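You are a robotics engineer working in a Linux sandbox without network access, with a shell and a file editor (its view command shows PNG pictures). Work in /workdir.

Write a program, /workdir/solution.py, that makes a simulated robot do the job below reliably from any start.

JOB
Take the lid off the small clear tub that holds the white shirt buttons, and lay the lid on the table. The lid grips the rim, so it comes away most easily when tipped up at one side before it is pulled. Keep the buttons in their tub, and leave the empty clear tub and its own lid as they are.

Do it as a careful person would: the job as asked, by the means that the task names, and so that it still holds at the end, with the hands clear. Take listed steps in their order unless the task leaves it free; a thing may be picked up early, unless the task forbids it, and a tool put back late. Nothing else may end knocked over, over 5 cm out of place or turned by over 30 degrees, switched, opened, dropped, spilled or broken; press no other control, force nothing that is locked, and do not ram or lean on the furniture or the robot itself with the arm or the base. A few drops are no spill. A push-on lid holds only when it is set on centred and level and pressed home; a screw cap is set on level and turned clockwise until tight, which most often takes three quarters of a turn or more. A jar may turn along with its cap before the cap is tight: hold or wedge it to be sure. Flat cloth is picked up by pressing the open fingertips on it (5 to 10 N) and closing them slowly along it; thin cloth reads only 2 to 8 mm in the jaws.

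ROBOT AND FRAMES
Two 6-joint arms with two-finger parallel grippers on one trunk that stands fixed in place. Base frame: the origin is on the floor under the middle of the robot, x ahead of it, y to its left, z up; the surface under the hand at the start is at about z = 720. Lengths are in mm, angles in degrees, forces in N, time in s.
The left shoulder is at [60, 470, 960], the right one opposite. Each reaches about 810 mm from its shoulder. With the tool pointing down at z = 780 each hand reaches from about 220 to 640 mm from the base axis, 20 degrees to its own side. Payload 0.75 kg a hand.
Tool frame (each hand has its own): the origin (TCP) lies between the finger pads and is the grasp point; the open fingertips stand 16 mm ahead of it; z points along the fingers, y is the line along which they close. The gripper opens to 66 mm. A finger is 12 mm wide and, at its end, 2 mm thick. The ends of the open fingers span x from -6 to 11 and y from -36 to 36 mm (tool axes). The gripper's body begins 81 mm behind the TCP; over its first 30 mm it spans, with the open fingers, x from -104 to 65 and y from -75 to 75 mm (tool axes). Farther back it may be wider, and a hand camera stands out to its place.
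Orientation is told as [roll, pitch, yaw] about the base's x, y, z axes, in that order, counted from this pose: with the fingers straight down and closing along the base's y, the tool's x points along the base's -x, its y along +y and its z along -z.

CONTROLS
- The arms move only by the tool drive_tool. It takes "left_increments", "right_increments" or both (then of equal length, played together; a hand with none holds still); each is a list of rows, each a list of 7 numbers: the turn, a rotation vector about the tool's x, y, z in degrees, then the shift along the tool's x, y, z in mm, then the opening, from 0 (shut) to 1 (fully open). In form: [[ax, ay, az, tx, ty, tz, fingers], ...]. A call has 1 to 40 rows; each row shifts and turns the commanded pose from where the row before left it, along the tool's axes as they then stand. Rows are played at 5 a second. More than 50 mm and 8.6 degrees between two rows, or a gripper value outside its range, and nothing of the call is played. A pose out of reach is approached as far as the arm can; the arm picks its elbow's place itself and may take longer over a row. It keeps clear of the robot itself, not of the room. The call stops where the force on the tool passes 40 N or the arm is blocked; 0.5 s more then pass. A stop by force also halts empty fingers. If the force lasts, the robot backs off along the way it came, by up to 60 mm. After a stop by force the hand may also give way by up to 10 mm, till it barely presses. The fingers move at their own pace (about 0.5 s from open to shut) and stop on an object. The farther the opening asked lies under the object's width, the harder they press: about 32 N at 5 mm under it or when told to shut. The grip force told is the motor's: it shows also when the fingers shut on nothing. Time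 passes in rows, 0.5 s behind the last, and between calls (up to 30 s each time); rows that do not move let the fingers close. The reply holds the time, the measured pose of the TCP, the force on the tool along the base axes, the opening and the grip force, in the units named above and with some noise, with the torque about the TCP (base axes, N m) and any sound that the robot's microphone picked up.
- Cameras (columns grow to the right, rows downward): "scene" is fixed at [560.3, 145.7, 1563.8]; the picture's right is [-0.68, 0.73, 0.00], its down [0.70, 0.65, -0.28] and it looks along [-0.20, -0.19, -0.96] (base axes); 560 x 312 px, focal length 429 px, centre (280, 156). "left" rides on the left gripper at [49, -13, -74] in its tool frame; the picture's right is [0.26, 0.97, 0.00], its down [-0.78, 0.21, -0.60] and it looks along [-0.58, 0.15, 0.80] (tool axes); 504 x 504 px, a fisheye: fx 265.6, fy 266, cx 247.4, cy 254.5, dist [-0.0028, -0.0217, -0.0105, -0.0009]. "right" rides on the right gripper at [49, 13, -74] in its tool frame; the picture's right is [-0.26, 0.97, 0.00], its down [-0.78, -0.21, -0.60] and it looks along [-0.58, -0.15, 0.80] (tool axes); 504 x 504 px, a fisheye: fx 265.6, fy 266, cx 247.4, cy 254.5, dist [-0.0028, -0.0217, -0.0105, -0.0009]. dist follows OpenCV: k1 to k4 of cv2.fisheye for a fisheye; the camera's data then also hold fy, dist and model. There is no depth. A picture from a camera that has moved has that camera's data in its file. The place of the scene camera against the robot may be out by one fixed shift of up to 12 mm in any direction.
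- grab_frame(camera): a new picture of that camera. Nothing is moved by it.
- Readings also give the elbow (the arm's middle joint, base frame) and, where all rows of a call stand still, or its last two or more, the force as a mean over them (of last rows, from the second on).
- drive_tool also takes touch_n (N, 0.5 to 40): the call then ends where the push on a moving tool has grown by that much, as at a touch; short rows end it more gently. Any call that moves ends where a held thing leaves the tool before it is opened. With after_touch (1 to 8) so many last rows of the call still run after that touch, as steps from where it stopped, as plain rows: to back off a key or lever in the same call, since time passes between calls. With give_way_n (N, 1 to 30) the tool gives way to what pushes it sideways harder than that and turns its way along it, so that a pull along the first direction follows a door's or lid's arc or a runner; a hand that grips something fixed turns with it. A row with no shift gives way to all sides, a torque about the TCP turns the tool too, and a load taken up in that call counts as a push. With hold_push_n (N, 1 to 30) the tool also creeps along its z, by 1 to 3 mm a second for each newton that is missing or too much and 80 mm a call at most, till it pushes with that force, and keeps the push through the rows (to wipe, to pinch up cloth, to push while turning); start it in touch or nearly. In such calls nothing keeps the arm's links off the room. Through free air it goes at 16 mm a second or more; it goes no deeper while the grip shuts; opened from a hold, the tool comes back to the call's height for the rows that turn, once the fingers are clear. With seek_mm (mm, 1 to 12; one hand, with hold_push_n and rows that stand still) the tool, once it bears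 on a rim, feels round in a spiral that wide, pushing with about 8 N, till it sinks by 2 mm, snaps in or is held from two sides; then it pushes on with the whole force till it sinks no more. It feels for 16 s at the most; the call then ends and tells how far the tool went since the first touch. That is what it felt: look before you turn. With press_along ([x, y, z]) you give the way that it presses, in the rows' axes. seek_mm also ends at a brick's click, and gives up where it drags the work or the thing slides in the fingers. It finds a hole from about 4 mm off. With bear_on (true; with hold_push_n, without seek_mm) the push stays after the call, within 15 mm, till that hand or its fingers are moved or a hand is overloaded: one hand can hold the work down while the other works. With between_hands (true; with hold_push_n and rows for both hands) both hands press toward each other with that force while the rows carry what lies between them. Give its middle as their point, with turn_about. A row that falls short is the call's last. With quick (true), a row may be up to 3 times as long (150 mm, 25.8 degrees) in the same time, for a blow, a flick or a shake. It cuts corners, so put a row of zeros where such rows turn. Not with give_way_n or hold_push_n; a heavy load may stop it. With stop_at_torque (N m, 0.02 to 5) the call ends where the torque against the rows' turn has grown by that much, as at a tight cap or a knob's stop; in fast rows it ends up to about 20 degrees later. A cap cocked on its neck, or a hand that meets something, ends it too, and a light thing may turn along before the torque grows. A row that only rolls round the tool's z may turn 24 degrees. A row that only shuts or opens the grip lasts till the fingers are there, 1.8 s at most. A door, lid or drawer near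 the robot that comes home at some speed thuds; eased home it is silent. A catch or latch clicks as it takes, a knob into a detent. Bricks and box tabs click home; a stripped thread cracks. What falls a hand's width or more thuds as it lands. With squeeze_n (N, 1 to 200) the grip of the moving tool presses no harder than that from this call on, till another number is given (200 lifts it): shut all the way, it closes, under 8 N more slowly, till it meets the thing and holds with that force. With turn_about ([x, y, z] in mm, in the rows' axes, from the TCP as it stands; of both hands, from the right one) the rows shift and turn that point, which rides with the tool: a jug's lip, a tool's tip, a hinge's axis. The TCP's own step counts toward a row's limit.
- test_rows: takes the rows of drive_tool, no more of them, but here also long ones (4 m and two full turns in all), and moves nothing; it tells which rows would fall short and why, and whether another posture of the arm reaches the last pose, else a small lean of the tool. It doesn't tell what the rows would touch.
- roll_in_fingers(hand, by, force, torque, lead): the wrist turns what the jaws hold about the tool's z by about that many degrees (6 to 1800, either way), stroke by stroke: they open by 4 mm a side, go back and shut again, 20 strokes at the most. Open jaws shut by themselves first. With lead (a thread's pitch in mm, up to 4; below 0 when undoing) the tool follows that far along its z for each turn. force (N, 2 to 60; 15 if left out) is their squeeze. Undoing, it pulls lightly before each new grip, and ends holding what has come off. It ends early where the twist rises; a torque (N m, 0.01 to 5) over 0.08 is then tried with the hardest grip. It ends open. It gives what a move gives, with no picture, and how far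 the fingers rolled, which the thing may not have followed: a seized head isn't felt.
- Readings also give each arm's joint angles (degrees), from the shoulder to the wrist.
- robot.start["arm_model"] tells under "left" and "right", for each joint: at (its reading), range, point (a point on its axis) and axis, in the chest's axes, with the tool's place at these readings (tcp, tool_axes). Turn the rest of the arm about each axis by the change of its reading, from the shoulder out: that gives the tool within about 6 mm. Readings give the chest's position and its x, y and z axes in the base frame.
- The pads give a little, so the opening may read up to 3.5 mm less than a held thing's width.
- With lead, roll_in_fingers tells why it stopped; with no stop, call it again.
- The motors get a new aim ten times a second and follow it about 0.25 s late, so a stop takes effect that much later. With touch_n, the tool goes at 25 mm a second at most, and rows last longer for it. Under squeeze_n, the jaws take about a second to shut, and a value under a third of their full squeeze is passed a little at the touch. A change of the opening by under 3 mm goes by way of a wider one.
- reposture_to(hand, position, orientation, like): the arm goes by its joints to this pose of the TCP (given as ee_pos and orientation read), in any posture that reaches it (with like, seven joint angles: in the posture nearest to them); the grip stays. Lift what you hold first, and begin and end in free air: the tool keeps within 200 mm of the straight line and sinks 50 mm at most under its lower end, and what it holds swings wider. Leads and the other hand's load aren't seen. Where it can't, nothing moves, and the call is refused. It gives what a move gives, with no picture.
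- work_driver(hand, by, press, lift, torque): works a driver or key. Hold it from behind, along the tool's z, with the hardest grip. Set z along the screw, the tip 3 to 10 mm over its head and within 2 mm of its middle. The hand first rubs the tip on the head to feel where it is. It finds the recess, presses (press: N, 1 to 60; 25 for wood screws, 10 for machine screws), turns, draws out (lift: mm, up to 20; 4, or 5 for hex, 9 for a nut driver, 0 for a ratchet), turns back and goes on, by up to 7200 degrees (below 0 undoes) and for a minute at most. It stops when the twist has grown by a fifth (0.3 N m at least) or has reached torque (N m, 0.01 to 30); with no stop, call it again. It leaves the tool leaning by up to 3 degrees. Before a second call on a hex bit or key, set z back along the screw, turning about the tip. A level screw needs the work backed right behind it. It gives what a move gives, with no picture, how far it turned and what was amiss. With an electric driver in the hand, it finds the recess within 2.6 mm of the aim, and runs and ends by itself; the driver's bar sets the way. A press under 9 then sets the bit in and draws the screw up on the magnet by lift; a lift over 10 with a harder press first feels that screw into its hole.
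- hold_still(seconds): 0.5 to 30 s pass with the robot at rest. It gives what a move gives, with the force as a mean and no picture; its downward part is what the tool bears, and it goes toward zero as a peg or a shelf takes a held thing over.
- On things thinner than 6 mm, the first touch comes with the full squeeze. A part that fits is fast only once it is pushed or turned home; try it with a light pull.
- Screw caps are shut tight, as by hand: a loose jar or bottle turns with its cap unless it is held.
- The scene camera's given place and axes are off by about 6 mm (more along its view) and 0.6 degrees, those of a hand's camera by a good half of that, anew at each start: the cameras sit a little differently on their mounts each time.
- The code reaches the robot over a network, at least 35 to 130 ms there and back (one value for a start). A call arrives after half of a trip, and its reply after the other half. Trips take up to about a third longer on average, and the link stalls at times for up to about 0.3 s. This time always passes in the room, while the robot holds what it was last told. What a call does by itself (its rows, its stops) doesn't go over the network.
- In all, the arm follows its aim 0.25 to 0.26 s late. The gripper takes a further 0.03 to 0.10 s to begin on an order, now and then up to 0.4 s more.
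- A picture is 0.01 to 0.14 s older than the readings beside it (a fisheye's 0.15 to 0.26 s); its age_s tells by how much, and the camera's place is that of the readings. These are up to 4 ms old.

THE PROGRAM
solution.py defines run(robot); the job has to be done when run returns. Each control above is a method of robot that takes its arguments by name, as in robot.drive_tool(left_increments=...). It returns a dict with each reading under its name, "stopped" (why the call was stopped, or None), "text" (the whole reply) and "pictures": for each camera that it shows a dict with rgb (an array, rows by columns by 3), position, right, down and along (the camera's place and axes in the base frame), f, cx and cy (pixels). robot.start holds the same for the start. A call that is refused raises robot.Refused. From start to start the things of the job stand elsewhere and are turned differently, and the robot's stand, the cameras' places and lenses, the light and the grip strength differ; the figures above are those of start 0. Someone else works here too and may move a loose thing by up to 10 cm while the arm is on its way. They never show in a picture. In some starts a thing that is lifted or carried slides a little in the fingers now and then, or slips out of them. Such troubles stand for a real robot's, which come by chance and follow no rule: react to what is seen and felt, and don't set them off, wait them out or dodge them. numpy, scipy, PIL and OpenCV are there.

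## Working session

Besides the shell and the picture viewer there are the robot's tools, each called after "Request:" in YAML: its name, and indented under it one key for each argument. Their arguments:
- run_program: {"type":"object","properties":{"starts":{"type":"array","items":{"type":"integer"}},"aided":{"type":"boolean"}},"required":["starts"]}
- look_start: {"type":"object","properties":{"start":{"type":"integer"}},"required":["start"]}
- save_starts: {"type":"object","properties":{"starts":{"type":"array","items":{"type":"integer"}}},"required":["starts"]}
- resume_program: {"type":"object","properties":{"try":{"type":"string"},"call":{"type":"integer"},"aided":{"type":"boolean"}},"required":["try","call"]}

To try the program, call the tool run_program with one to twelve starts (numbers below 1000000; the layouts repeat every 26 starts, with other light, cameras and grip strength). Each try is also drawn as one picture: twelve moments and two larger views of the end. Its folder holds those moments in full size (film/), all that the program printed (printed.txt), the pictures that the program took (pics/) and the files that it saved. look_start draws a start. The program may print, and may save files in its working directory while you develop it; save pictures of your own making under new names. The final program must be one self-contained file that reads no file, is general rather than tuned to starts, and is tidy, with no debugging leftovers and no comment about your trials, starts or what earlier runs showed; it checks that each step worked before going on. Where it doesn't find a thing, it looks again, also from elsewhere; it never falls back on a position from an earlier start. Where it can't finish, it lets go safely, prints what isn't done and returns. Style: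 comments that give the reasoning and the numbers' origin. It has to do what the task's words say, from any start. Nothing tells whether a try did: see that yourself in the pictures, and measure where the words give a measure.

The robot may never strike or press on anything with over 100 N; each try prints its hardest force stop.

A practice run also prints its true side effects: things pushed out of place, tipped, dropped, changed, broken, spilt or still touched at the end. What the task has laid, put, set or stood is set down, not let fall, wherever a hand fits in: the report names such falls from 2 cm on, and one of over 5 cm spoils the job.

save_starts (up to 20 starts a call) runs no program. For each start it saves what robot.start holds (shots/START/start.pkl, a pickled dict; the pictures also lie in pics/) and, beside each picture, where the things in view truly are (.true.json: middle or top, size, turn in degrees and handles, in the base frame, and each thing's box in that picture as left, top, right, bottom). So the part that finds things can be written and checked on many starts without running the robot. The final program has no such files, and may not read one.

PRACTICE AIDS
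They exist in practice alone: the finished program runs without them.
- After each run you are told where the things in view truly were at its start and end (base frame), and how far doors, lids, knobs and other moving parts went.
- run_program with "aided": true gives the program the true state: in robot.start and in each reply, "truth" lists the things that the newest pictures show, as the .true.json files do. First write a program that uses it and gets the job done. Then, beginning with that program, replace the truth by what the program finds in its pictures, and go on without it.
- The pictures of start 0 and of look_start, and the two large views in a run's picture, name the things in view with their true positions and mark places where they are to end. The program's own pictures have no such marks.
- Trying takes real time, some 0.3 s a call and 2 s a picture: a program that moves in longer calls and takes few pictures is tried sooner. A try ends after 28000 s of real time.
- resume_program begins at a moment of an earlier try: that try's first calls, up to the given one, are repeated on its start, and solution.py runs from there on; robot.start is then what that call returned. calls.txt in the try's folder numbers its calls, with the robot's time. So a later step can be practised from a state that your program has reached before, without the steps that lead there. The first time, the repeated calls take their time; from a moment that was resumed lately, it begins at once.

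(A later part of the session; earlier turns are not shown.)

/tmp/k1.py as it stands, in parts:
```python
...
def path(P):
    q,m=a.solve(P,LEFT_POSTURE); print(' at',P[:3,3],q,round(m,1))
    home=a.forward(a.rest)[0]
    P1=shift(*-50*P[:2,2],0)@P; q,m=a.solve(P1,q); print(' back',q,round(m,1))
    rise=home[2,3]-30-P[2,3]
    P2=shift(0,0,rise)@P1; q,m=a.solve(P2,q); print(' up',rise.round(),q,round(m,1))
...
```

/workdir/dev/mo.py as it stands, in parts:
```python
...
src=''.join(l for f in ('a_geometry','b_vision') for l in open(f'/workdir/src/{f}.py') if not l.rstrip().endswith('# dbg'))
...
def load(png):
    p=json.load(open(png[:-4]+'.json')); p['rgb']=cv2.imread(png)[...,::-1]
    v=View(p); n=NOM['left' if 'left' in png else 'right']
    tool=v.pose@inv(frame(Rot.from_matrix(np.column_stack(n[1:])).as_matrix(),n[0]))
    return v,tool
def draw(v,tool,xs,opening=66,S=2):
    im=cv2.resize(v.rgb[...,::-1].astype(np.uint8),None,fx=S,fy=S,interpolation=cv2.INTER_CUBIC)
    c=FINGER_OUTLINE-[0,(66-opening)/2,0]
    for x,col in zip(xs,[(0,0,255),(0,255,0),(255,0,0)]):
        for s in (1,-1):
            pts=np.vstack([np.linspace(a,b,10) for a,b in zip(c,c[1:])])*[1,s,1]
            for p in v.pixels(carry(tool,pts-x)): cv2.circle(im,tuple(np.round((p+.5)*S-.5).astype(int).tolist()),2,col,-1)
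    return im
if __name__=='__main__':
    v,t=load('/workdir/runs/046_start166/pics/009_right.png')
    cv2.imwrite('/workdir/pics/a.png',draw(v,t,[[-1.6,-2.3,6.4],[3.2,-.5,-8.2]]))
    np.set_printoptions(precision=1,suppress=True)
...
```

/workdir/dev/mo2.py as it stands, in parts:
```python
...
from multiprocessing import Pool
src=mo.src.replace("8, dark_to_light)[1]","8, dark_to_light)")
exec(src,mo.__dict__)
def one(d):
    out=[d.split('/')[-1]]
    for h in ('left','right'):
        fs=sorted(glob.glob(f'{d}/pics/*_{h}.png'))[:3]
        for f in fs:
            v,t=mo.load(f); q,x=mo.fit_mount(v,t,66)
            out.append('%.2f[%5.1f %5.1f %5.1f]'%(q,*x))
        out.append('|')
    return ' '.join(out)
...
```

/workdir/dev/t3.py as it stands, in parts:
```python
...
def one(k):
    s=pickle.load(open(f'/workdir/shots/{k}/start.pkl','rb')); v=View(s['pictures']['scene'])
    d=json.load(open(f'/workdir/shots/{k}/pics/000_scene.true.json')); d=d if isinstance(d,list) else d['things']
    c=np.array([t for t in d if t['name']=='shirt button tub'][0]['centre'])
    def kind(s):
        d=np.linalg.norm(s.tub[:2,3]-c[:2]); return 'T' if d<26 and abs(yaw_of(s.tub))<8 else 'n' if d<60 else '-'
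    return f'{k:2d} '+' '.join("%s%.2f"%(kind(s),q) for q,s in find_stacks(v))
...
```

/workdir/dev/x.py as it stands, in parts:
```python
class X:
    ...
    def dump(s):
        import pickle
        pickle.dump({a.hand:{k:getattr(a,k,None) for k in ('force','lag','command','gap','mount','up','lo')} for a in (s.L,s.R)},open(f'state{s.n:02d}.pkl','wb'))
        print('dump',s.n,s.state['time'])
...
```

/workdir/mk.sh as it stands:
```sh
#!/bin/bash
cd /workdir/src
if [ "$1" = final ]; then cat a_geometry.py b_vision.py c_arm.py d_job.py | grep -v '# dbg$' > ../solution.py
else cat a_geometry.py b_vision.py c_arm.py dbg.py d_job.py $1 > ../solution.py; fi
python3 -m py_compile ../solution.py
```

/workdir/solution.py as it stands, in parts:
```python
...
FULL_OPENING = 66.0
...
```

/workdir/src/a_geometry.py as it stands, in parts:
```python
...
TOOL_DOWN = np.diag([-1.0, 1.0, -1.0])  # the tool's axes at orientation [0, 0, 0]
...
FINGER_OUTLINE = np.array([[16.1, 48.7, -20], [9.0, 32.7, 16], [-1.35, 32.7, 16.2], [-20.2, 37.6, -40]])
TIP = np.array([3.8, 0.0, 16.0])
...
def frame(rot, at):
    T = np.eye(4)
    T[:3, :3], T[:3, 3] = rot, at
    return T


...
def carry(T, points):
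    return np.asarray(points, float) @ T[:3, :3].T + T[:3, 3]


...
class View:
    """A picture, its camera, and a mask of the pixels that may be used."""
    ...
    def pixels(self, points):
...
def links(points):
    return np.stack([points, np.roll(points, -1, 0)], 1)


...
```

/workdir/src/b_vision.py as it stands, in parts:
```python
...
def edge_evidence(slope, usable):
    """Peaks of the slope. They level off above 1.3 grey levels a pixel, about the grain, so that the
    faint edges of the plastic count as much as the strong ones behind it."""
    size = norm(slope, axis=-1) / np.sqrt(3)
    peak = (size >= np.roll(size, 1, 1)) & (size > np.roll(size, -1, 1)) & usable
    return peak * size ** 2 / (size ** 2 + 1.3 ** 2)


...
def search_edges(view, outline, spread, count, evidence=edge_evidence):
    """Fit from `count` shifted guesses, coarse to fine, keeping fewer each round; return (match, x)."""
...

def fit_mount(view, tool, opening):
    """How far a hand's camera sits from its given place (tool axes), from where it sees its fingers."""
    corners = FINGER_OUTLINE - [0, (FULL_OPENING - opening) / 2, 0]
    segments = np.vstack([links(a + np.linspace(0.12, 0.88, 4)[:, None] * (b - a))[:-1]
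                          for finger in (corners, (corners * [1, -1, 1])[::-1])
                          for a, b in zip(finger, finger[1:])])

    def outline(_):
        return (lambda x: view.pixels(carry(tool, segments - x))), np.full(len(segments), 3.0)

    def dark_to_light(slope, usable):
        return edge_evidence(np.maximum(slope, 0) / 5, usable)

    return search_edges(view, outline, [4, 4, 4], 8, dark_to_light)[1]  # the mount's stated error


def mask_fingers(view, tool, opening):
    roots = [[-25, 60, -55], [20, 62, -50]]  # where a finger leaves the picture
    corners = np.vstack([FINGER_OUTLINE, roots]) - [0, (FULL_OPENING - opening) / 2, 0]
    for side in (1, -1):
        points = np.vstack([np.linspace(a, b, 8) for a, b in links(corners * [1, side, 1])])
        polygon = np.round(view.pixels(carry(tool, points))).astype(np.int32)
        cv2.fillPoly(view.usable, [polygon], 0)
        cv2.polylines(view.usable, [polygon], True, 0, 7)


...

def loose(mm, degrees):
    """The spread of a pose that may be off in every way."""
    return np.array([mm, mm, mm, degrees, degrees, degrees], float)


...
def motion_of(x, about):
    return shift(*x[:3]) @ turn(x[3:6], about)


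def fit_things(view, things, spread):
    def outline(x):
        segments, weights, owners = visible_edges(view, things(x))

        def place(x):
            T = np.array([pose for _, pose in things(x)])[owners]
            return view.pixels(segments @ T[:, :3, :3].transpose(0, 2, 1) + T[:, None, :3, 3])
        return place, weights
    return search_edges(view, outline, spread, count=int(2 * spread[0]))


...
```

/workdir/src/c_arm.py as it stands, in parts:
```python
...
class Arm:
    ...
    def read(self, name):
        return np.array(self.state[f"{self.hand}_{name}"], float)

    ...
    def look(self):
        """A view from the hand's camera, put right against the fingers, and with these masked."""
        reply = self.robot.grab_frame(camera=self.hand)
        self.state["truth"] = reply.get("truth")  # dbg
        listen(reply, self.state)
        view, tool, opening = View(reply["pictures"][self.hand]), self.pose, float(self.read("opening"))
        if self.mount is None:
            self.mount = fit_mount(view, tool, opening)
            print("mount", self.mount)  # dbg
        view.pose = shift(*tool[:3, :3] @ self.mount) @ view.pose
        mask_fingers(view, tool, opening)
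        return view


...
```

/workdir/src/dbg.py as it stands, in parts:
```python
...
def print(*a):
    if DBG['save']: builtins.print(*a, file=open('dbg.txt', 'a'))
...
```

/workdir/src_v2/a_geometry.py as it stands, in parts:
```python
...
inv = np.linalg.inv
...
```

```bash
cd /workdir && ls shots | tr '\n' ' ' && cat > dev/mo3.py <<'EOF'
import sys; sys.path.insert(0,'/workdir/dev')
from mo import *
np.set_printoptions(precision=2,suppress=True,linewidth=200)
for f in sorted(glob.glob('/workdir/shots/*/start.pkl'))[:40]:
    s=pickle.load(open(f,'rb')); out=[f.split('/')[-2]]
    for h in ('left','right'):
        tool=frame(Rot.from_euler('xyz',s[h+'_orientation'],degrees=True).as_matrix()@TOOL_DOWN,s[h+'_ee_pos'])
        T=inv(tool)@View(s['pictures'][h]).pose
        out+=[T[:3,3],Rot.from_matrix(T[:3,:3]).as_euler('xyz',degrees=True),s[h+'_opening'],s['pictures'][h]['f']]
    print(*out)
EOF
python3 dev/mo3.py
```

```text
0 1 10 11 12 13 14 15 16 17 18 19 2 20 21 22 23 24 25 26 27 28 29 3 30 31 32 33 34 35 36 37 38 39 4 5 6 7 8 9 0 [ 49.05 -12.07 -73.88] [-36.61   0.04  75.26] 66.1 265.6 [ 48.62  13.32 -73.32] [-36.61   0.04 104.96] 66.1 265.6
1 [ 47.98 -12.9  -73.69] [-36.71   0.05  75.26] 66.0 265.6 [ 48.09  12.71 -73.7 ] [-36.63   0.07 104.94] 66.0 265.6
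10 [ 48.92 -13.57 -73.67] [-36.73   0.14  75.27] 66.0 265.6 [ 48.92  12.72 -73.51] [-36.73   0.21 104.91] 66.0 265.6
11 [ 48.42 -13.54 -73.6 ] [-36.66  -0.01  75.18] 66.1 265.6 [ 48.54  13.06 -73.6 ] [-36.71  -0.08 104.79] 66.1 265.6
12 [ 49.05 -13.84 -73.71] [-36.64   0.01  75.23] 65.9 265.6 [ 48.42  12.81 -73.62] [-36.55  -0.01 104.91] 65.9 265.6
13 [ 49.15 -13.08 -73.87] [-36.63   0.01  75.23] 65.9 265.6 [ 48.84  12.7  -73.44] [-36.64   0.09 104.85] 65.9 265.6
14 [ 48.02 -13.1  -73.95] [-36.65  -0.08  75.15] 66.0 265.6 [ 48.39  12.81 -73.8 ] [-36.64  -0.07 104.84] 66.0 265.6
15 [ 48.15 -12.26 -73.89] [-36.59  -0.08  75.25] 65.9 265.6 [ 48.69  13.08 -73.73] [-36.67  -0.1  104.89] 65.9 265.6
16 [ 48.52 -13.01 -73.93] [-36.57   0.02  75.22] 66.0 265.6 [ 48.34  12.83 -73.82] [-36.68  -0.   104.87] 66.0 265.6
17 [ 48.15 -13.2  -73.87] [-36.65   0.05  75.22] 66.0 265.6 [ 48.49  12.71 -73.6 ] [-36.7    0.01 104.92] 66.0 265.6
18 [ 48.91 -12.56 -73.67] [-36.58  -0.06  75.31] 65.9 265.6 [ 49.09  13.14 -73.58] [-36.65  -0.09 104.96] 65.9 265.6
19 [ 49.47 -12.56 -73.4 ] [-36.68  -0.04  75.16] 66.0 265.6 [ 48.92  12.84 -73.49] [-36.66   0.04 104.76] 66.0 265.6
2 [ 49.09 -12.84 -73.67] [-36.67  -0.01  75.26] 66.0 265.6 [ 48.79  12.94 -73.68] [-36.65   0.   104.96] 66.0 265.6
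20 [ 48.37 -13.86 -73.82] [-36.59  -0.14  75.24] 66.1 265.6 [ 48.5   12.32 -73.89] [-36.63  -0.13 104.8 ] 66.1 265.6
21 [ 48.32 -13.5  -73.75] [-36.51  -0.    75.13] 66.0 265.6 [ 48.29  12.69 -73.53] [-36.63  -0.1  104.85] 66.0 265.6
22 [ 47.92 -12.01 -73.71] [-36.56   0.04  75.19] 65.9 265.6 [ 48.57  13.26 -73.51] [-36.61  -0.04 104.87] 65.9 265.6
23 [ 48.49 -13.67 -73.66] [-36.63  -0.02  75.2 ] 66.1 265.6 [ 48.46  12.43 -73.87] [-36.57  -0.07 104.82] 66.1 265.6
24 [ 49.37 -13.19 -73.78] [-36.8    0.02  75.12] 65.9 265.6 [ 48.79  12.5  -73.7 ] [-36.75   0.14 104.81] 65.9 265.6
25 [ 48.72 -13.34 -73.8 ] [-36.62   0.01  75.13] 66.0 265.6 [ 48.56  12.73 -73.57] [-36.59  -0.08 104.72] 66.0 265.6
26 [ 49.15 -13.47 -73.49] [-36.56   0.02  75.04] 65.9 265.6 [ 48.82  12.55 -73.96] [-36.56   0.02 104.8 ] 65.9 265.6
27 [ 48.47 -13.14 -73.64] [-36.57   0.04  75.11] 66.0 265.6 [ 48.51  12.3  -73.62] [-36.63  -0.   104.74] 66.0 265.6
28 [ 48.01 -13.46 -73.59] [-36.74  -0.08  75.21] 66.0 265.6 [ 48.52  12.46 -73.77] [-36.79  -0.04 104.8 ] 66.0 265.6
29 [ 48.62 -11.85 -73.8 ] [-36.71  -0.04  75.21] 66.0 265.6 [ 48.31  13.11 -73.23] [-36.7   -0.02 104.82] 66.0 265.6
3 [ 48.52 -13.67 -73.98] [-36.58  -0.11  75.15] 65.9 265.6 [ 48.59  12.46 -73.34] [-36.67  -0.01 104.81] 65.9 265.6
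30 [ 48.42 -13.3  -73.65] [-36.6    0.03  75.26] 65.9 265.6 [ 48.42  12.71 -73.52] [-36.63   0.07 104.88] 65.9 265.6
31 [ 48.78 -12.94 -73.83] [-36.65   0.09  75.09] 65.9 265.6 [ 48.47  12.75 -73.65] [-36.52   0.03 104.8 ] 65.9 265.6
32 [ 48.98 -13.24 -73.73] [-36.56  -0.05  75.14] 65.9 265.6 [ 48.81  12.73 -73.6 ] [-36.54  -0.07 104.8 ] 65.9 265.6
33 [ 47.85 -12.84 -73.62] [-36.7    0.05  75.1 ] 66.0 265.6 [ 48.68  13.04 -73.93] [-36.68  -0.04 104.84] 66.0 265.6
34 [ 49.12 -12.83 -73.72] [-36.58   0.04  75.18] 65.9 265.6 [ 49.02  12.89 -73.64] [-36.53   0.01 104.89] 65.9 265.6
35 [ 49.02 -12.57 -73.56] [-36.63   0.01  75.19] 65.9 265.6 [ 48.66  13.02 -73.49] [-36.53  -0.04 104.85] 65.9 265.6
36 [ 47.92 -12.4  -73.65] [-36.77   0.07  75.24] 66.0 265.6 [ 48.52  13.11 -73.72] [-36.7    0.15 104.91] 66.0 265.6
37 [ 49.04 -12.78 -73.91] [-36.62   0.06  75.12] 66.0 265.6 [ 48.77  13.07 -73.59] [-36.67   0.04 104.73] 66.0 265.6
38 [ 48.22 -13.28 -73.57] [-36.62   0.05  75.21] 66.1 265.6 [ 47.64  12.56 -72.9 ] [-36.61   0.02 104.85] 66.1 265.6
39 [ 47.82 -13.17 -73.78] [-36.64   0.02  75.14] 66.0 265.6 [ 48.09  13.03 -73.99] [-36.67  -0.01 104.79] 66.0 265.6
4 [ 48.09 -13.23 -73.71] [-36.59   0.06  75.26] 65.9 265.6 [ 48.25  12.54 -73.71] [-36.66  -0.02 104.84] 65.9 265.6
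5 [ 49.24 -13.33 -73.72] [-36.7    0.    75.17] 65.9 265.6 [ 48.99  12.74 -73.57] [-36.7    0.   104.84] 65.9 265.6
6 [ 47.98 -13.5  -73.69] [-36.62   0.07  75.25] 66.0 265.6 [ 48.12  12.61 -73.42] [-36.68   0.04 104.87] 66.0 265.6
7 [ 48.25 -12.51 -73.43] [-36.77  -0.04  75.16] 66.1 265.6 [ 48.15  12.61 -73.44] [-36.71   0.07 104.87] 66.1 265.6
8 [ 48.32 -13.54 -73.6 ] [-36.69  -0.22  75.1 ] 66.0 265.6 [ 48.45  12.39 -73.45] [-36.76  -0.13 104.8 ] 66.0 265.6
9 [ 48.72 -13.37 -73.77] [-36.62  -0.03  75.2 ] 66.1 265.6 [ 48.79  12.63 -73.68] [-36.62  -0.03 104.85] 66.1 265.6
```

Request:
save_starts:
  starts: [146,152,163,166]

```text
shots/146: start.pkl, pics/000_scene.true.json, pics/000_right.true.json, pics/000_left.true.json
shots/152: start.pkl, pics/000_scene.true.json, pics/000_right.true.json, pics/000_left.true.json
shots/163: start.pkl, pics/000_scene.true.json, pics/000_right.true.json, pics/000_left.true.json
shots/166: start.pkl, pics/000_scene.true.json, pics/000_right.true.json, pics/000_left.true.json
```

```bash
cd /workdir && cat > dev/mo4.py <<'EOF'
import sys; sys.path.insert(0,'/workdir/dev')
import mo
exec(mo.src.replace("8, dark_to_light)[1]","8, dark_to_light)"),mo.__dict__)
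from mo import *
np.set_printoptions(precision=1,suppress=True,linewidth=200)
for k in (146,152,163,166):
    s=pickle.load(open(f'/workdir/shots/{k}/start.pkl','rb'))
    for h in ('left','right'):
        tool=frame(Rot.from_euler('xyz',s[h+'_orientation'],degrees=True).as_matrix()@TOOL_DOWN,s[h+'_ee_pos'])
        v=View(s['pictures'][h])
        print(k,h,(inv(tool)@v.pose)[:3,3],s[h+'_opening'],*['%.2f%s'%mo.fit_mount(v,tool,s[h+'_opening']) for _ in range(6)])
EOF
python3 dev/mo4.py; head -c 600 runs/046_start166/printed.txt; grep -n "opening\|ee_pos" runs/046_start166/printed.txt | head
```

```text
146 left [ 45.7 -11.6 -70.4] 66.1 0.72[ 7.6 -7.3 -8.4] 0.73[ 7.6 -7.4 -8.5] 0.72[ 7.6 -7.3 -8.3] 0.72[ 7.6 -7.3 -8.3] 0.73[ 7.6 -7.4 -8.5] 0.73[ 7.6 -7.3 -8.4]
146 right [ 48.5  13.3 -73.3] 66.1 0.78[0.4 1.  2.1] 0.78[0.5 1.  2. ] 0.78[0.4 1.  2.1] 0.78[0.5 1.1 2. ] 0.78[0.4 1.  2. ] 0.78[0.3 1.1 2.1]
152 left [ 49.2 -12.3 -73.5] 66.0 0.71[-5.  -0.   7.3] 0.71[-5.  -0.   7.3] 0.71[-5.  -0.1  7.3] 0.72[-4.9 -0.1  7.2] 0.71[-5.  -0.   7.3] 0.72[-5.  -0.   7.3]
152 right [ 47.   12.4 -70.4] 66.0 0.69[ 7.8  4.4 -6.7] 0.69[ 7.8  4.4 -6.7] 0.68[ 7.9  4.4 -6.7] 0.70[ 7.8  4.4 -6.8] 0.69[ 7.8  4.4 -6.7] 0.70[ 7.8  4.4 -6.8]
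163 left [ 48.7 -11.9 -73.7] 66.1 0.74[ 3.7 -3.  -2.3] 0.74[ 3.7 -3.  -2.4] 0.74[ 3.8 -2.9 -2.7] 0.74[ 3.6 -2.9 -2.4] 0.74[ 3.7 -2.9 -2.5] 0.74[ 3.7 -3.  -2.5]
163 right [ 48.6  13.4 -73.8] 66.1 0.77[-1.4  0.6  1.7] 0.77[-1.4  0.7  1.5] 0.77[-1.4  0.7  1.5] 0.75[-1.3  0.7  1.6] 0.77[-1.4  0.6  1.7] 0.77[-1.5  0.6  1.8]
166 left [ 48.  -12.8 -74. ] 66.0 0.73[ 1.4  2.5 -0.5] 0.75[ 1.3  2.6 -0.5] 0.74[ 1.4  2.5 -0.5] 0.74[ 1.3  2.6 -0.3] 0.75[ 1.3  2.6 -0.4] 0.74[ 1.4  2.5 -0.6]
166 right [ 48.4  12.9 -73.7] 66.0 0.49[-0.6 -1.7  3.6] 0.47[-0.5 -1.6  3.2] 0.44[ 1.1  0.2 -0.2] 0.44[ 1.2  0.2 -0.4] 0.46[ 1.2  0.1 -0.4] 0.44[ 1.1  0.2 -0.3]
```

```bash
cd /workdir && cat > dev/mo5.py <<'EOF'
import sys,time; sys.path.insert(0,'/workdir/dev')
import mo,glob,numpy as np,os,cv2
from multiprocessing import Pool
exec(mo.src.replace("8, dark_to_light)[1]","8, dark_to_light)"),mo.__dict__)
def one(a):
    d,h=a
    fs=sorted(glob.glob(f'{d}/pics/*_{h}.png'))[:4]
    vs=[mo.load(f) for f in fs]
    single=[mo.fit_mount(v,t,66) for v,t in vs]
    ref=np.median([x for q,x in single],0)
    rgbs=[v.rgb for v,t in vs]; v,t=vs[0]
    res=[[np.linalg.norm(x-ref) for q,x in single]]; qs=[]
    for op in (np.mean,):
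        r=[]
        for n in (2,3,4):
            v.rgb=np.ascontiguousarray(op(rgbs[:n],0),dtype=np.float32)
            f=[mo.fit_mount(v,t,66) for _ in range(5)]
            r.append(max(np.linalg.norm(x-ref) for q,x in f)); qs.append(min(q for q,x in f))
        res.append(r)
    if '046_start166' in d and h=='right':
        a=mo.draw(v,t,[f[0][1]],S=2); v.rgb=rgbs[0]; cv2.imwrite('/workdir/pics/a.png',np.hstack([mo.draw(v,t,[f[0][1]],S=2),a])[250:900])
    return d.split('/')[-1],h,res,qs
ds=sum((sorted(glob.glob('/workdir/runs/'+g)) for g in ('031_*','032_*','033_*','036_*','046_*')),[])
np.set_printoptions(precision=2,suppress=True,linewidth=200)
with Pool(os.cpu_count()) as p: R=p.map(one,[(d,h) for d in ds for h in ('left','right')])
for n,h,res,qs in R:
    if max(map(max,res))>0.9: print(n,h,*[np.round(r,1) for r in res],np.array(qs))
print(len(R),'worst single',np.max([r[2][0] for r in R],0),'worst mean',np.max([r[2][1] for r in R],0),'least q',np.min([r[3] for r in R],0))
v,t=mo.load(ds[0]+'/pics/000_left.png'); t0=time.process_time(); mo.fit_mount(v,t,66); print(time.process_time()-t0)
EOF
OMP_NUM_THREADS=1 OPENBLAS_NUM_THREADS=1 python3 dev/mo5.py
```

```text
031_start130 left [0.3 1.7 0.3 1. ] [1.2 1.6 0.4] [0.29 0.28 0.29]
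031_start130 right [0.] [7.6 7.8 7.8] [0.04 0.05 0.05]
033_start137 right [0.4 2.9 0.2 0.2] [0.3 0.3 0.3] [0.62 0.63 0.58]
033_start142 right [ 0.1  0.1  0.2 12. ] [0.2 0.1 0.1] [0.72 0.72 0.7 ]
036_start156 right [0.1 1.1 0.2 0.1] [0.4 0.4 0.2] [0.7  0.7  0.67]Traceback (most recent call last):
  File "/workdir/dev/mo5.py", line 28, in <module>
    print(len(R),'worst single',np.max([r[2][0] for r in R],0),'worst mean',np.max([r[2][1] for r in R],0),'least q',np.min([r[3] for r in R],0))
                                ~~~~~~^^^^^^^^^^^^^^^^^^^^^^^^
    return _wrapreduction(a, np.maximum, 'max', axis, None, out,
                          keepdims=keepdims, initial=initial, where=where)
    return ufunc.reduce(obj, axis, dtype, out, **passkwargs)
           ~~~~~~~~~~~~^^^^^^^^^^^^^^^^^^^^^^^^^^^^^^^^^^^^^
ValueError: setting an array element with a sequence. The requested array has an inhomogeneous shape after 1 dimensions. The detected shape was (86,) + inhomogeneous part.
```

View /workdir/pics/a.png

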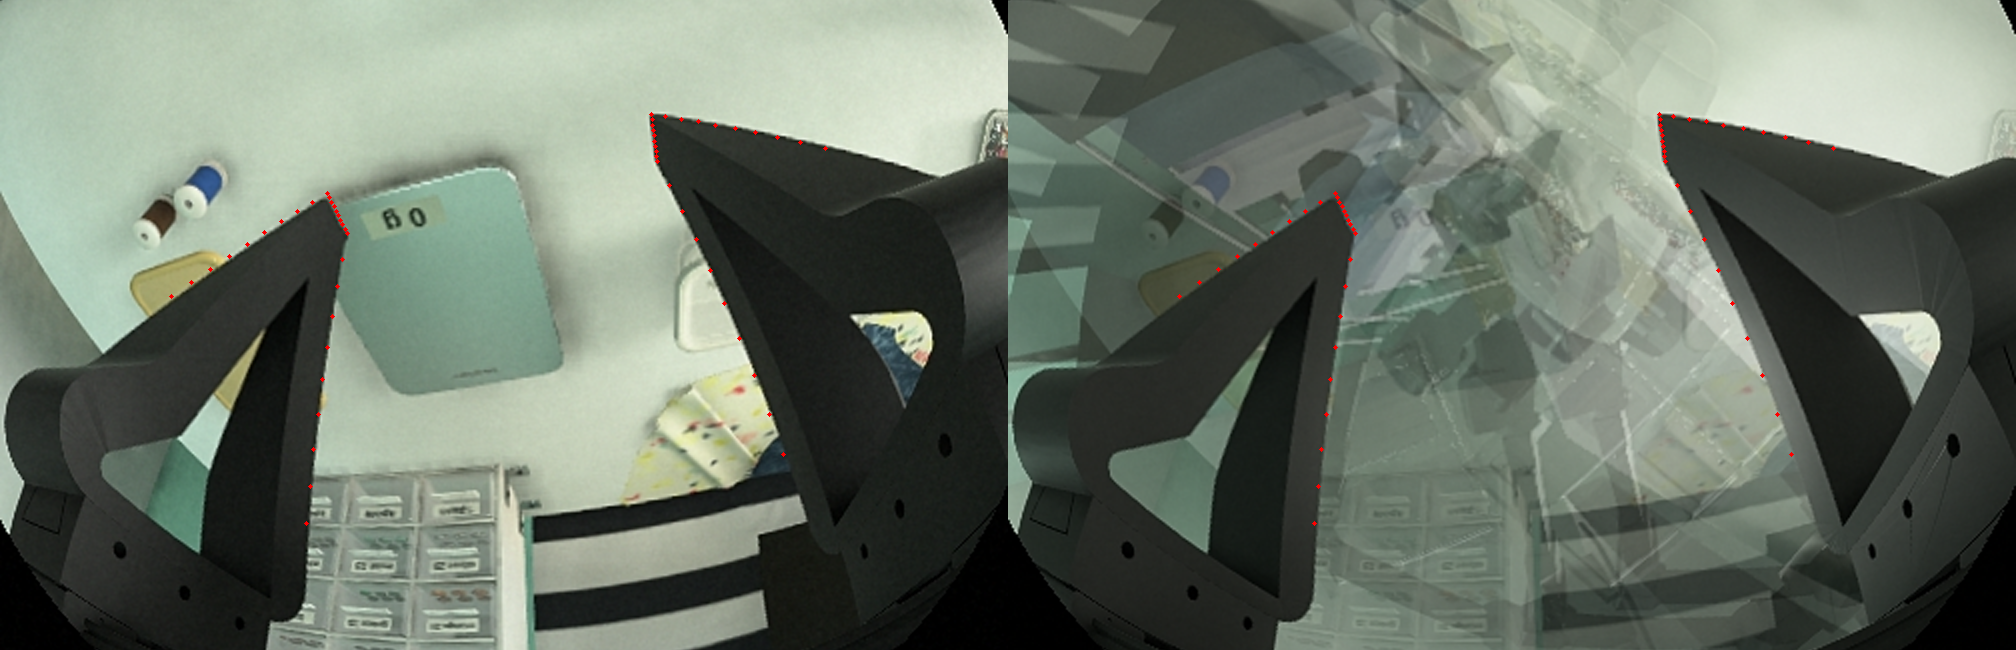

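```bash
cd /workdir && cat > dev/mo6.py <<'EOF'
import sys,time; sys.path.insert(0,'/workdir/dev')
import mo,glob,os
from mo import *
from multiprocessing import Pool
def fit6(view,tool,deg):
    corners=FINGER_OUTLINE
    segments = np.vstack([links(a + np.linspace(0.12, 0.88, 4)[:, None] * (b - a))[:-1]
                          for finger in (corners, (corners * [1, -1, 1])[::-1]) for a, b in zip(finger, finger[1:])])
    def outline(_):
        return (lambda x: view.pixels(carry(tool @ motion_of(x, TIP), segments))), np.full(len(segments), 3.0)
    def dark_to_light(slope, usable):
        return edge_evidence(np.maximum(slope, 0) / 5, usable)
    return search_edges(view, outline, loose(4,deg), 8, dark_to_light)
def one(a):
    d,h=a
    vs=[mo.load(f) for f in sorted(glob.glob(f'{d}/pics/*_{h}.png'))[:4]]
    rgbs=[v.rgb for v,t in vs]; v,t=vs[0]; out={}
    for deg in (0,0.5):
        for name,im in (('start',rgbs[0]),('first',rgbs[1]),('m2',np.mean(rgbs[:2],0)),('m4',np.mean(rgbs,0))):
            v.rgb=np.ascontiguousarray(im,dtype=np.float32)
            out[deg,name]=np.array([np.r_[fit6(v,t,deg)] for _ in range(4)])
    return d.split('/')[-1],h,out
ds=sum((sorted(glob.glob('/workdir/runs/'+g)) for g in ('032_*','033_*','036_*','046_*','042_start130')),[])
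np.set_printoptions(precision=2,suppress=True,linewidth=200)
with Pool(os.cpu_count()) as p: R=p.map(one,[(d,h) for d in ds for h in ('left','right')])
pickle.dump(R,open('/tmp/R.pkl','wb'))
for deg in (0,.5):
  for name in ('start','first','m2','m4'):
    e=np.array([norm(o[deg,name][:,1:4]-np.median(o[deg,'m4'][:,1:4],0),axis=1).max() for n,h,o in R]); q=np.array([o[deg,name][:,0].min() for n,h,o in R])
    print(deg,name,'median err %.2f'%np.median(e),'q min %.2f med %.2f'%(q.min(),np.median(q)),[(R[i][0][-3:],R[i][1][0],round(float(e[i]),1)) for i in np.argsort(-e)[:5]])
for h in ('left','right'):
    D=np.array([np.median(o[.5,'m4'],0)-np.median(o[0,'m4'],0) for n,hh,o in R if hh==h]); print(h,'mean',D.mean(0),'sd',D.std(0),'max',np.abs(D).max(0))
for n,h,o in R:
    if n.endswith('166') and h=='right':
        for k,v in o.items(): print(k,v[0],v[1])
EOF
OMP_NUM_THREADS=1 OPENBLAS_NUM_THREADS=1 python3 dev/mo6.py
```

```text
0 start median err 0.20 q min 0.51 med 0.72 [('166', 'r', 1.0), ('162', 'r', 0.7), ('147', 'l', 0.7), ('141', 'r', 0.4), ('156', 'l', 0.4)]
0 first median err 0.19 q min 0.43 med 0.70 [('166', 'r', 5.5), ('137', 'r', 3.3), ('156', 'r', 2.0), ('144', 'r', 1.0), ('130', 'r', 0.8)]
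0 m2 median err 0.16 q min 0.50 med 0.73 [('166', 'r', 1.0), ('162', 'r', 0.7), ('158', 'r', 0.4), ('168', 'l', 0.3), ('170', 'l', 0.3)]
0 m4 median err 0.14 q min 0.49 med 0.71 [('166', 'r', 0.3), ('161', 'r', 0.3), ('170', 'l', 0.3), ('148', 'r', 0.3), ('164', 'l', 0.2)]
0.5 start median err 0.20 q min 0.66 med 0.76 [('156', 'l', 0.6), ('147', 'l', 0.5), ('135', 'l', 0.5), ('148', 'l', 0.4), ('163', 'l', 0.4)]
0.5 first median err 0.20 q min 0.47 med 0.76 [('156', 'r', 9.8), ('138', 'r', 8.9), ('163', 'r', 7.5), ('137', 'r', 3.5), ('134', 'r', 0.7)]
0.5 m2 median err 0.17 q min 0.70 med 0.77 [('141', 'r', 0.4), ('173', 'r', 0.3), ('163', 'l', 0.3), ('152', 'r', 0.3), ('168', 'l', 0.3)]
0.5 m4 median err 0.14 q min 0.67 med 0.76 [('131', 'r', 0.3), ('135', 'l', 0.3), ('165', 'r', 0.3), ('141', 'l', 0.2), ('160', 'l', 0.2)]
left mean [ 0.04 -0.01  0.02 -0.01  0.06 -0.04  0.08] sd [0.03 0.07 0.12 0.09 0.19 0.16 0.2 ] max [0.16 0.22 0.24 0.28 0.39 0.42 0.44]
right mean [ 0.04 -0.06 -0.03  0.04  0.03 -0.08 -0.05] sd [0.05 0.08 0.12 0.17 0.21 0.16 0.21] max [0.24 0.25 0.35 0.76 0.42 0.44 0.52]
(0, 'start') [ 0.53 -0.83 -0.34  0.82  0.    0.    0.  ] [ 0.54 -0.66 -0.23  0.91  0.    0.    0.  ]
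(0, 'first') [ 0.43 -2.32  0.34  6.07  0.    0.    0.  ] [ 0.44 -2.43  0.48  6.5   0.    0.    0.  ]
(0, 'm2') [ 0.5  -0.56 -0.17  0.45  0.    0.    0.  ] [ 0.5  -0.62 -0.34  1.64  0.    0.    0.  ]
(0, 'm4') [ 0.49 -0.46 -0.36  1.41  0.    0.    0.  ] [ 0.5  -0.57 -0.41  1.51  0.    0.    0.  ]
(0.5, 'start') [ 0.8  -0.71 -0.6   1.34  0.63 -0.17 -0.32] [ 0.8  -0.69 -0.66  1.17  0.52 -0.14 -0.47]
(0.5, 'first') [ 0.61 -0.62 -0.64  1.05  0.36 -0.12 -0.62] [ 0.61 -0.52 -0.68  0.9   0.42 -0.15 -0.55]
(0.5, 'm2') [ 0.78 -0.58 -0.64  1.05  0.51 -0.04 -0.39] [ 0.77 -0.54 -0.66  1.03  0.48  0.13 -0.51]
(0.5, 'm4') [ 0.75 -0.56 -0.58  1.08  0.37  0.07 -0.45] [ 0.74 -0.7  -0.65  1.12  0.28 -0.17 -0.58]
```

```bash
cd /workdir && python3 - <<'EOF'
import re
p='src/b_vision.py'; s=open(p).read()
a=s.index('def loose(mm, degrees):'); b=s.index('def fit_things(')
helpers=s[a:b]; s=s[:a]+s[b:]
a=s.index('def fit_mount('); b=s.index('def mask_fingers(')
new='''def fit_mount(view, tool, opening):
    """The true pose of a hand's camera in the tool frame, from where it sees its fingers."""
    corners = FINGER_OUTLINE - [0, (FULL_OPENING - opening) / 2, 0]
    segments = np.vstack([links(a + np.linspace(0.12, 0.88, 4)[:, None] * (b - a))[:-1]
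                          for finger in (corners, (corners * [1, -1, 1])[::-1])
                          for a, b in zip(finger, finger[1:])])

    def outline(_):
        return (lambda x: view.pixels(carry(tool @ motion_of(x, TIP), segments))), np.full(len(segments), 3.0)

    def dark_to_light(slope, usable):
        return edge_evidence(np.maximum(slope, 0) / 5, usable)

    x = search_edges(view, outline, loose(4, 0.5), 8, dark_to_light)[1]  # the mount's stated error
    print("mount", x)  # dbg
    return inv(tool @ motion_of(x, TIP)) @ view.pose


'''
s=s[:a]+helpers+new+s[b:]
open(p,'w').write(s)
p='src/c_arm.py'; s=open(p).read()
a=s.index('        view, tool, opening = View(reply["pictures"]'); b=s.index('        mask_fingers(view, tool, opening)')
s=s[:a]+'''        picture, tool, opening = reply["pictures"][self.hand], self.pose, float(self.read("opening"))
        if self.mount is None:
            # The fingers stand as they did at the start. In a blend of both pictures they show even
            # where one has glare on them or something dark behind them.
            blend = np.mean([picture["rgb"], self.robot.start["pictures"][self.hand]["rgb"]], 0)
            self.mount = fit_mount(View(dict(picture, rgb=blend)), tool, opening)
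            print("keys", list(reply))  # dbg
        view = View(picture)
        print("given", self.hand, (inv(tool) @ view.pose)[:3, 3])  # dbg
        view.pose = tool @ self.mount
'''+s[b:]
open(p,'w').write(s)
EOF
./mk.sh && sed -n '/def look(self)/,/return view/p' solution.py
```

```text
    def look(self):
        """A view from the hand's camera, put right against the fingers, and with these masked."""
        reply = self.robot.grab_frame(camera=self.hand)
        self.state["truth"] = reply.get("truth")  # dbg
        listen(reply, self.state)
        picture, tool, opening = reply["pictures"][self.hand], self.pose, float(self.read("opening"))
        if self.mount is None:
            # The fingers stand as they did at the start. In a blend of both pictures they show even
            # where one has glare on them or something dark behind them.
            blend = np.mean([picture["rgb"], self.robot.start["pictures"][self.hand]["rgb"]], 0)
            self.mount = fit_mount(View(dict(picture, rgb=blend)), tool, opening)
            print("keys", list(reply))  # dbg
        view = View(picture)
        print("given", self.hand, (inv(tool) @ view.pose)[:3, 3])  # dbg
        view.pose = tool @ self.mount
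        mask_fingers(view, tool, opening)
        return view
```

Request:
run_program:
  starts: [166,163,130,137]
  aided: true

```text
start 166: the program ran to its end; ended at 154 s after 91 calls; force stops 0; side effects: none; picture: runs/049_start166/film.png
truly, at the start (base frame, mm): shirt button tub middle [560.0, 79.0, 782.0], turned 0.0 degrees; white table top [570.0, 165.0, 720.0], turned -90.0 degrees; shirt button tub lid middle [560.0, 79.0, 801.0], turned 0.0 degrees; scale tare button middle [487.0, -211.0, 739.0], slid to -0.0 (shut 0.0, open 2.0); 11 mm shirt button middle [544.0, 63.0, 766.0], turned -4.0 degrees; 11 mm shirt button middle [573.0, 79.0, 766.0], turned 41.0 degrees; scale middle [570.0, -151.0, 729.0], turned -87.0 degrees; thread spool middle [420.0, -301.0, 741.0], turned -90.0 degrees; 11 mm shirt button middle [576.0, 94.0, 766.0], turned 82.0 degrees; sorting tub lid middle [590.0, 80.0, 758.0], turned -90.0 degrees; sorting tub middle [590.0, 80.0, 740.0], turned -90.0 degrees; 15 mm domed button middle [486.0, 411.0, 727.0], turned -26.0 degrees; thread spool middle [435.0, -361.0, 741.0], turned -90.0 degrees; 12.5 mm flower button middle [506.0, 403.0, 730.0], turned 52.0 degrees; 15 mm flower button middle [496.0, 410.0, 726.0], turned 81.0 degrees; 15 mm domed button middle [499.0, 412.0, 729.0], turned 84.0 degrees
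truly, at the end (base frame, mm): shirt button tub middle [562.0, 80.0, 782.0], turned 0.0 degrees; white table top [570.0, 165.0, 720.0], turned -90.0 degrees; scale tare button middle [487.0, -211.0, 739.0], slid to -0.0 (shut 0.0, open 2.0); shirt button tub lid middle [427.0, 108.0, 723.0], turned 2.0 degrees; 11 mm shirt button middle [546.0, 64.0, 766.0], turned -4.0 degrees; 11 mm shirt button middle [559.0, 65.0, 766.0], turned 74.0 degrees; 11 mm shirt button middle [549.0, 83.0, 766.0], turned -8.0 degrees; 11 mm shirt button middle [562.0, 78.0, 766.0], turned 58.0 degrees; 11 mm shirt button middle [574.0, 62.0, 766.0], turned 41.0 degrees; 11 mm shirt button middle [550.0, 98.0, 766.0], turned -5.0 degrees; thread spool middle [420.0, -301.0, 741.0], turned -90.0 degrees; scale middle [570.0, -151.0, 729.0], turned -87.0 degrees; 11 mm shirt button middle [575.0, 79.0, 766.0], turned 41.0 degrees; 11 mm shirt button middle [564.0, 98.0, 766.0], turned 50.0 degrees; 11 mm shirt button middle [578.0, 94.0, 766.0], turned 82.0 degrees; sorting tub lid middle [590.0, 80.0, 758.0], turned -90.0 degrees
truly, parts that move: scale tare button slides from 0 (shut) to 2 (open) mm: -0 at the start, -0 to -0 on the way, -0 at the end

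start 163: the program ran to its end; ended at 158 s after 89 calls; force stops 0; side effects: none; picture: runs/049_start163/film.png
truly, at the start (base frame, mm): shirt button tub middle [560.0, 29.0, 782.0], turned 0.0 degrees; white table top [570.0, 115.0, 720.0], turned -90.0 degrees; shirt button tub lid middle [560.0, 29.0, 801.0], turned 0.0 degrees; 11 mm shirt button middle [544.0, 13.0, 766.0], turned -4.0 degrees; 11 mm shirt button middle [572.0, 11.0, 766.0], turned 41.0 degrees; 11 mm shirt button middle [562.0, 47.0, 766.0], turned 50.0 degrees; 11 mm shirt button middle [573.0, 29.0, 766.0], turned 41.0 degrees; scale middle [432.0, -310.0, 729.0], turned -87.0 degrees; sorting tub lid middle [590.0, 30.0, 758.0], turned -90.0 degrees; scale tare button middle [349.0, -369.0, 739.0], slid to -0.0 (shut 0.0, open 2.0); sorting tub middle [590.0, 30.0, 740.0], turned -90.0 degrees; 15 mm domed button middle [486.0, 361.0, 727.0], turned -26.0 degrees; 12.5 mm flower button middle [506.0, 353.0, 730.0], turned 52.0 degrees; 15 mm flower button middle [496.0, 360.0, 726.0], turned 81.0 degrees; 15 mm domed button middle [499.0, 362.0, 729.0], turned 84.0 degrees; 12.5 mm button middle [512.0, 354.0, 726.0], turned 176.0 degrees
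truly, at the end (base frame, mm): shirt button tub middle [559.0, 29.0, 782.0], turned -1.0 degrees; white table top [570.0, 115.0, 720.0], turned -90.0 degrees; shirt button tub lid middle [419.0, 48.0, 723.0], turned 4.0 degrees; 11 mm shirt button middle [543.0, 13.0, 766.0], turned -5.0 degrees; 11 mm shirt button middle [556.0, 13.0, 766.0], turned 74.0 degrees; 11 mm shirt button middle [546.0, 32.0, 766.0], turned -8.0 degrees; 11 mm shirt button middle [560.0, 27.0, 766.0], turned 57.0 degrees; 11 mm shirt button middle [547.0, 48.0, 766.0], turned -6.0 degrees; 11 mm shirt button middle [571.0, 11.0, 766.0], turned 41.0 degrees; scale middle [432.0, -310.0, 729.0], turned -87.0 degrees; 11 mm shirt button middle [561.0, 47.0, 766.0], turned 50.0 degrees; 11 mm shirt button middle [573.0, 28.0, 766.0], turned 40.0 degrees; 11 mm shirt button middle [576.0, 43.0, 766.0], turned 81.0 degrees; sorting tub lid middle [590.0, 30.0, 758.0], turned -90.0 degrees; scale tare button middle [349.0, -369.0, 739.0], slid to -0.0 (shut 0.0, open 2.0); sorting tub middle [590.0, 30.0, 740.0], turned -90.0 degrees
truly, parts that move: scale tare button slides from 0 (shut) to 2 (open) mm: -0 at the start, -0 to -0 on the way, -0 at the end

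start 130: the program ran to its end; ended at 156 s after 89 calls; force stops 0; side effects: none; picture: runs/049_start130/film.png
truly, at the start (base frame, mm): shirt button tub middle [560.0, 79.0, 782.0], turned 0.0 degrees; white table top [570.0, 165.0, 720.0], turned -90.0 degrees; shirt button tub lid middle [560.0, 79.0, 801.0], turned 0.0 degrees; scale middle [383.0, -260.0, 729.0], turned -87.0 degrees; sorting tub lid middle [590.0, 80.0, 758.0], turned -90.0 degrees; scale tare button middle [300.0, -319.0, 739.0], slid to -0.0 (shut 0.0, open 2.0); sorting tub middle [590.0, 80.0, 740.0], turned -90.0 degrees; 15 mm domed button middle [486.0, 411.0, 727.0], turned -26.0 degrees; 15 mm domed button middle [499.0, 412.0, 729.0], turned 84.0 degrees; 12.5 mm button middle [508.0, 415.0, 730.0], turned -54.0 degrees; 15 mm button middle [498.0, 424.0, 730.0], turned 48.0 degrees; 12.5 mm domed button middle [540.0, 405.0, 734.0], turned -161.0 degrees; 12.5 mm button middle [520.0, 416.0, 728.0], turned -97.0 degrees; 15 mm flower button middle [515.0, 426.0, 730.0], turned 102.0 degrees; 15 mm domed button middle [547.0, 408.0, 732.0], turned 43.0 degrees; 15 mm flower button middle [531.0, 423.0, 731.0], turned -61.0 degrees
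truly, at the end (base frame, mm): shirt button tub middle [560.0, 80.0, 782.0], turned 1.0 degrees; white table top [570.0, 165.0, 720.0], turned -90.0 degrees; shirt button tub lid middle [422.0, 92.0, 723.0], turned 2.0 degrees; 11 mm shirt button middle [548.0, 98.0, 766.0], turned -5.0 degrees; 11 mm shirt button middle [548.0, 83.0, 766.0], turned -7.0 degrees; 11 mm shirt button middle [562.0, 97.0, 766.0], turned 51.0 degrees; 11 mm shirt button middle [545.0, 64.0, 766.0], turned -3.0 degrees; 11 mm shirt button middle [561.0, 77.0, 766.0], turned 59.0 degrees; 11 mm shirt button middle [558.0, 65.0, 766.0], turned 75.0 degrees; 11 mm shirt button middle [577.0, 94.0, 766.0], turned 83.0 degrees; 11 mm shirt button middle [574.0, 80.0, 766.0], turned 42.0 degrees; 11 mm shirt button middle [573.0, 62.0, 766.0], turned 42.0 degrees; scale middle [383.0, -260.0, 729.0], turned -87.0 degrees; sorting tub lid middle [590.0, 80.0, 758.0], turned -90.0 degrees; scale tare button middle [300.0, -319.0, 739.0], slid to -0.0 (shut 0.0, open 2.0); sorting tub middle [590.0, 80.0, 740.0], turned -90.0 degrees
truly, parts that move: scale tare button slides from 0 (shut) to 2 (open) mm: -0 at the start, -0 to -0 on the way, -0 at the end

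start 137: the program ran to its end; ended at 156 s after 90 calls; force stops 0; side effects: none; picture: runs/049_start137/film.png
truly, at the start (base frame, mm): shirt button tub middle [560.0, 29.0, 782.0], turned 0.0 degrees; white table top [570.0, 115.0, 720.0], turned -90.0 degrees; shirt button tub lid middle [560.0, 29.0, 801.0], turned 0.0 degrees; 11 mm shirt button middle [544.0, 13.0, 766.0], turned -4.0 degrees; 11 mm shirt button middle [572.0, 11.0, 766.0], turned 41.0 degrees; 11 mm shirt button middle [560.0, 27.0, 766.0], turned 58.0 degrees; 11 mm shirt button middle [573.0, 29.0, 766.0], turned 41.0 degrees; 11 mm shirt button middle [576.0, 44.0, 766.0], turned 82.0 degrees; scale middle [432.0, -310.0, 729.0], turned -87.0 degrees; sorting tub lid middle [590.0, 30.0, 758.0], turned -90.0 degrees; sorting tub middle [590.0, 30.0, 740.0], turned -90.0 degrees; 15 mm domed button middle [486.0, 361.0, 727.0], turned -26.0 degrees; 12.5 mm flower button middle [506.0, 353.0, 730.0], turned 52.0 degrees; 15 mm flower button middle [496.0, 360.0, 726.0], turned 81.0 degrees; scale tare button middle [349.0, -369.0, 739.0], slid to -0.0 (shut 0.0, open 2.0); 15 mm domed button middle [499.0, 362.0, 729.0], turned 84.0 degrees
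truly, at the end (base frame, mm): shirt button tub middle [559.0, 28.0, 782.0], turned -2.0 degrees; white table top [570.0, 115.0, 720.0], turned -90.0 degrees; 11 mm shirt button middle [542.0, 18.0, 766.0], turned -6.0 degrees; shirt button tub lid middle [421.0, 37.0, 723.0], turned 1.0 degrees; 11 mm shirt button middle [556.0, 17.0, 766.0], turned 72.0 degrees; 11 mm shirt button middle [546.0, 40.0, 766.0], turned -10.0 degrees; 11 mm shirt button middle [571.0, 14.0, 766.0], turned 39.0 degrees; 11 mm shirt button middle [560.0, 33.0, 766.0], turned 56.0 degrees; 11 mm shirt button middle [548.0, 60.0, 766.0], turned -8.0 degrees; 11 mm shirt button middle [573.0, 34.0, 766.0], turned 38.0 degrees; 11 mm shirt button middle [562.0, 57.0, 766.0], turned 47.0 degrees; scale middle [432.0, -310.0, 729.0], turned -87.0 degrees; sorting tub lid middle [590.0, 30.0, 758.0], turned -90.0 degrees; 11 mm shirt button middle [576.0, 53.0, 766.0], turned 79.0 degrees; sorting tub middle [590.0, 30.0, 740.0], turned -90.0 degrees; 15 mm domed button middle [486.0, 361.0, 727.0], turned -26.0 degrees
truly, parts that move: scale tare button slides from 0 (shut) to 2 (open) mm: -0 at the start, -0 to -0 on the way, -0 at the end
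```

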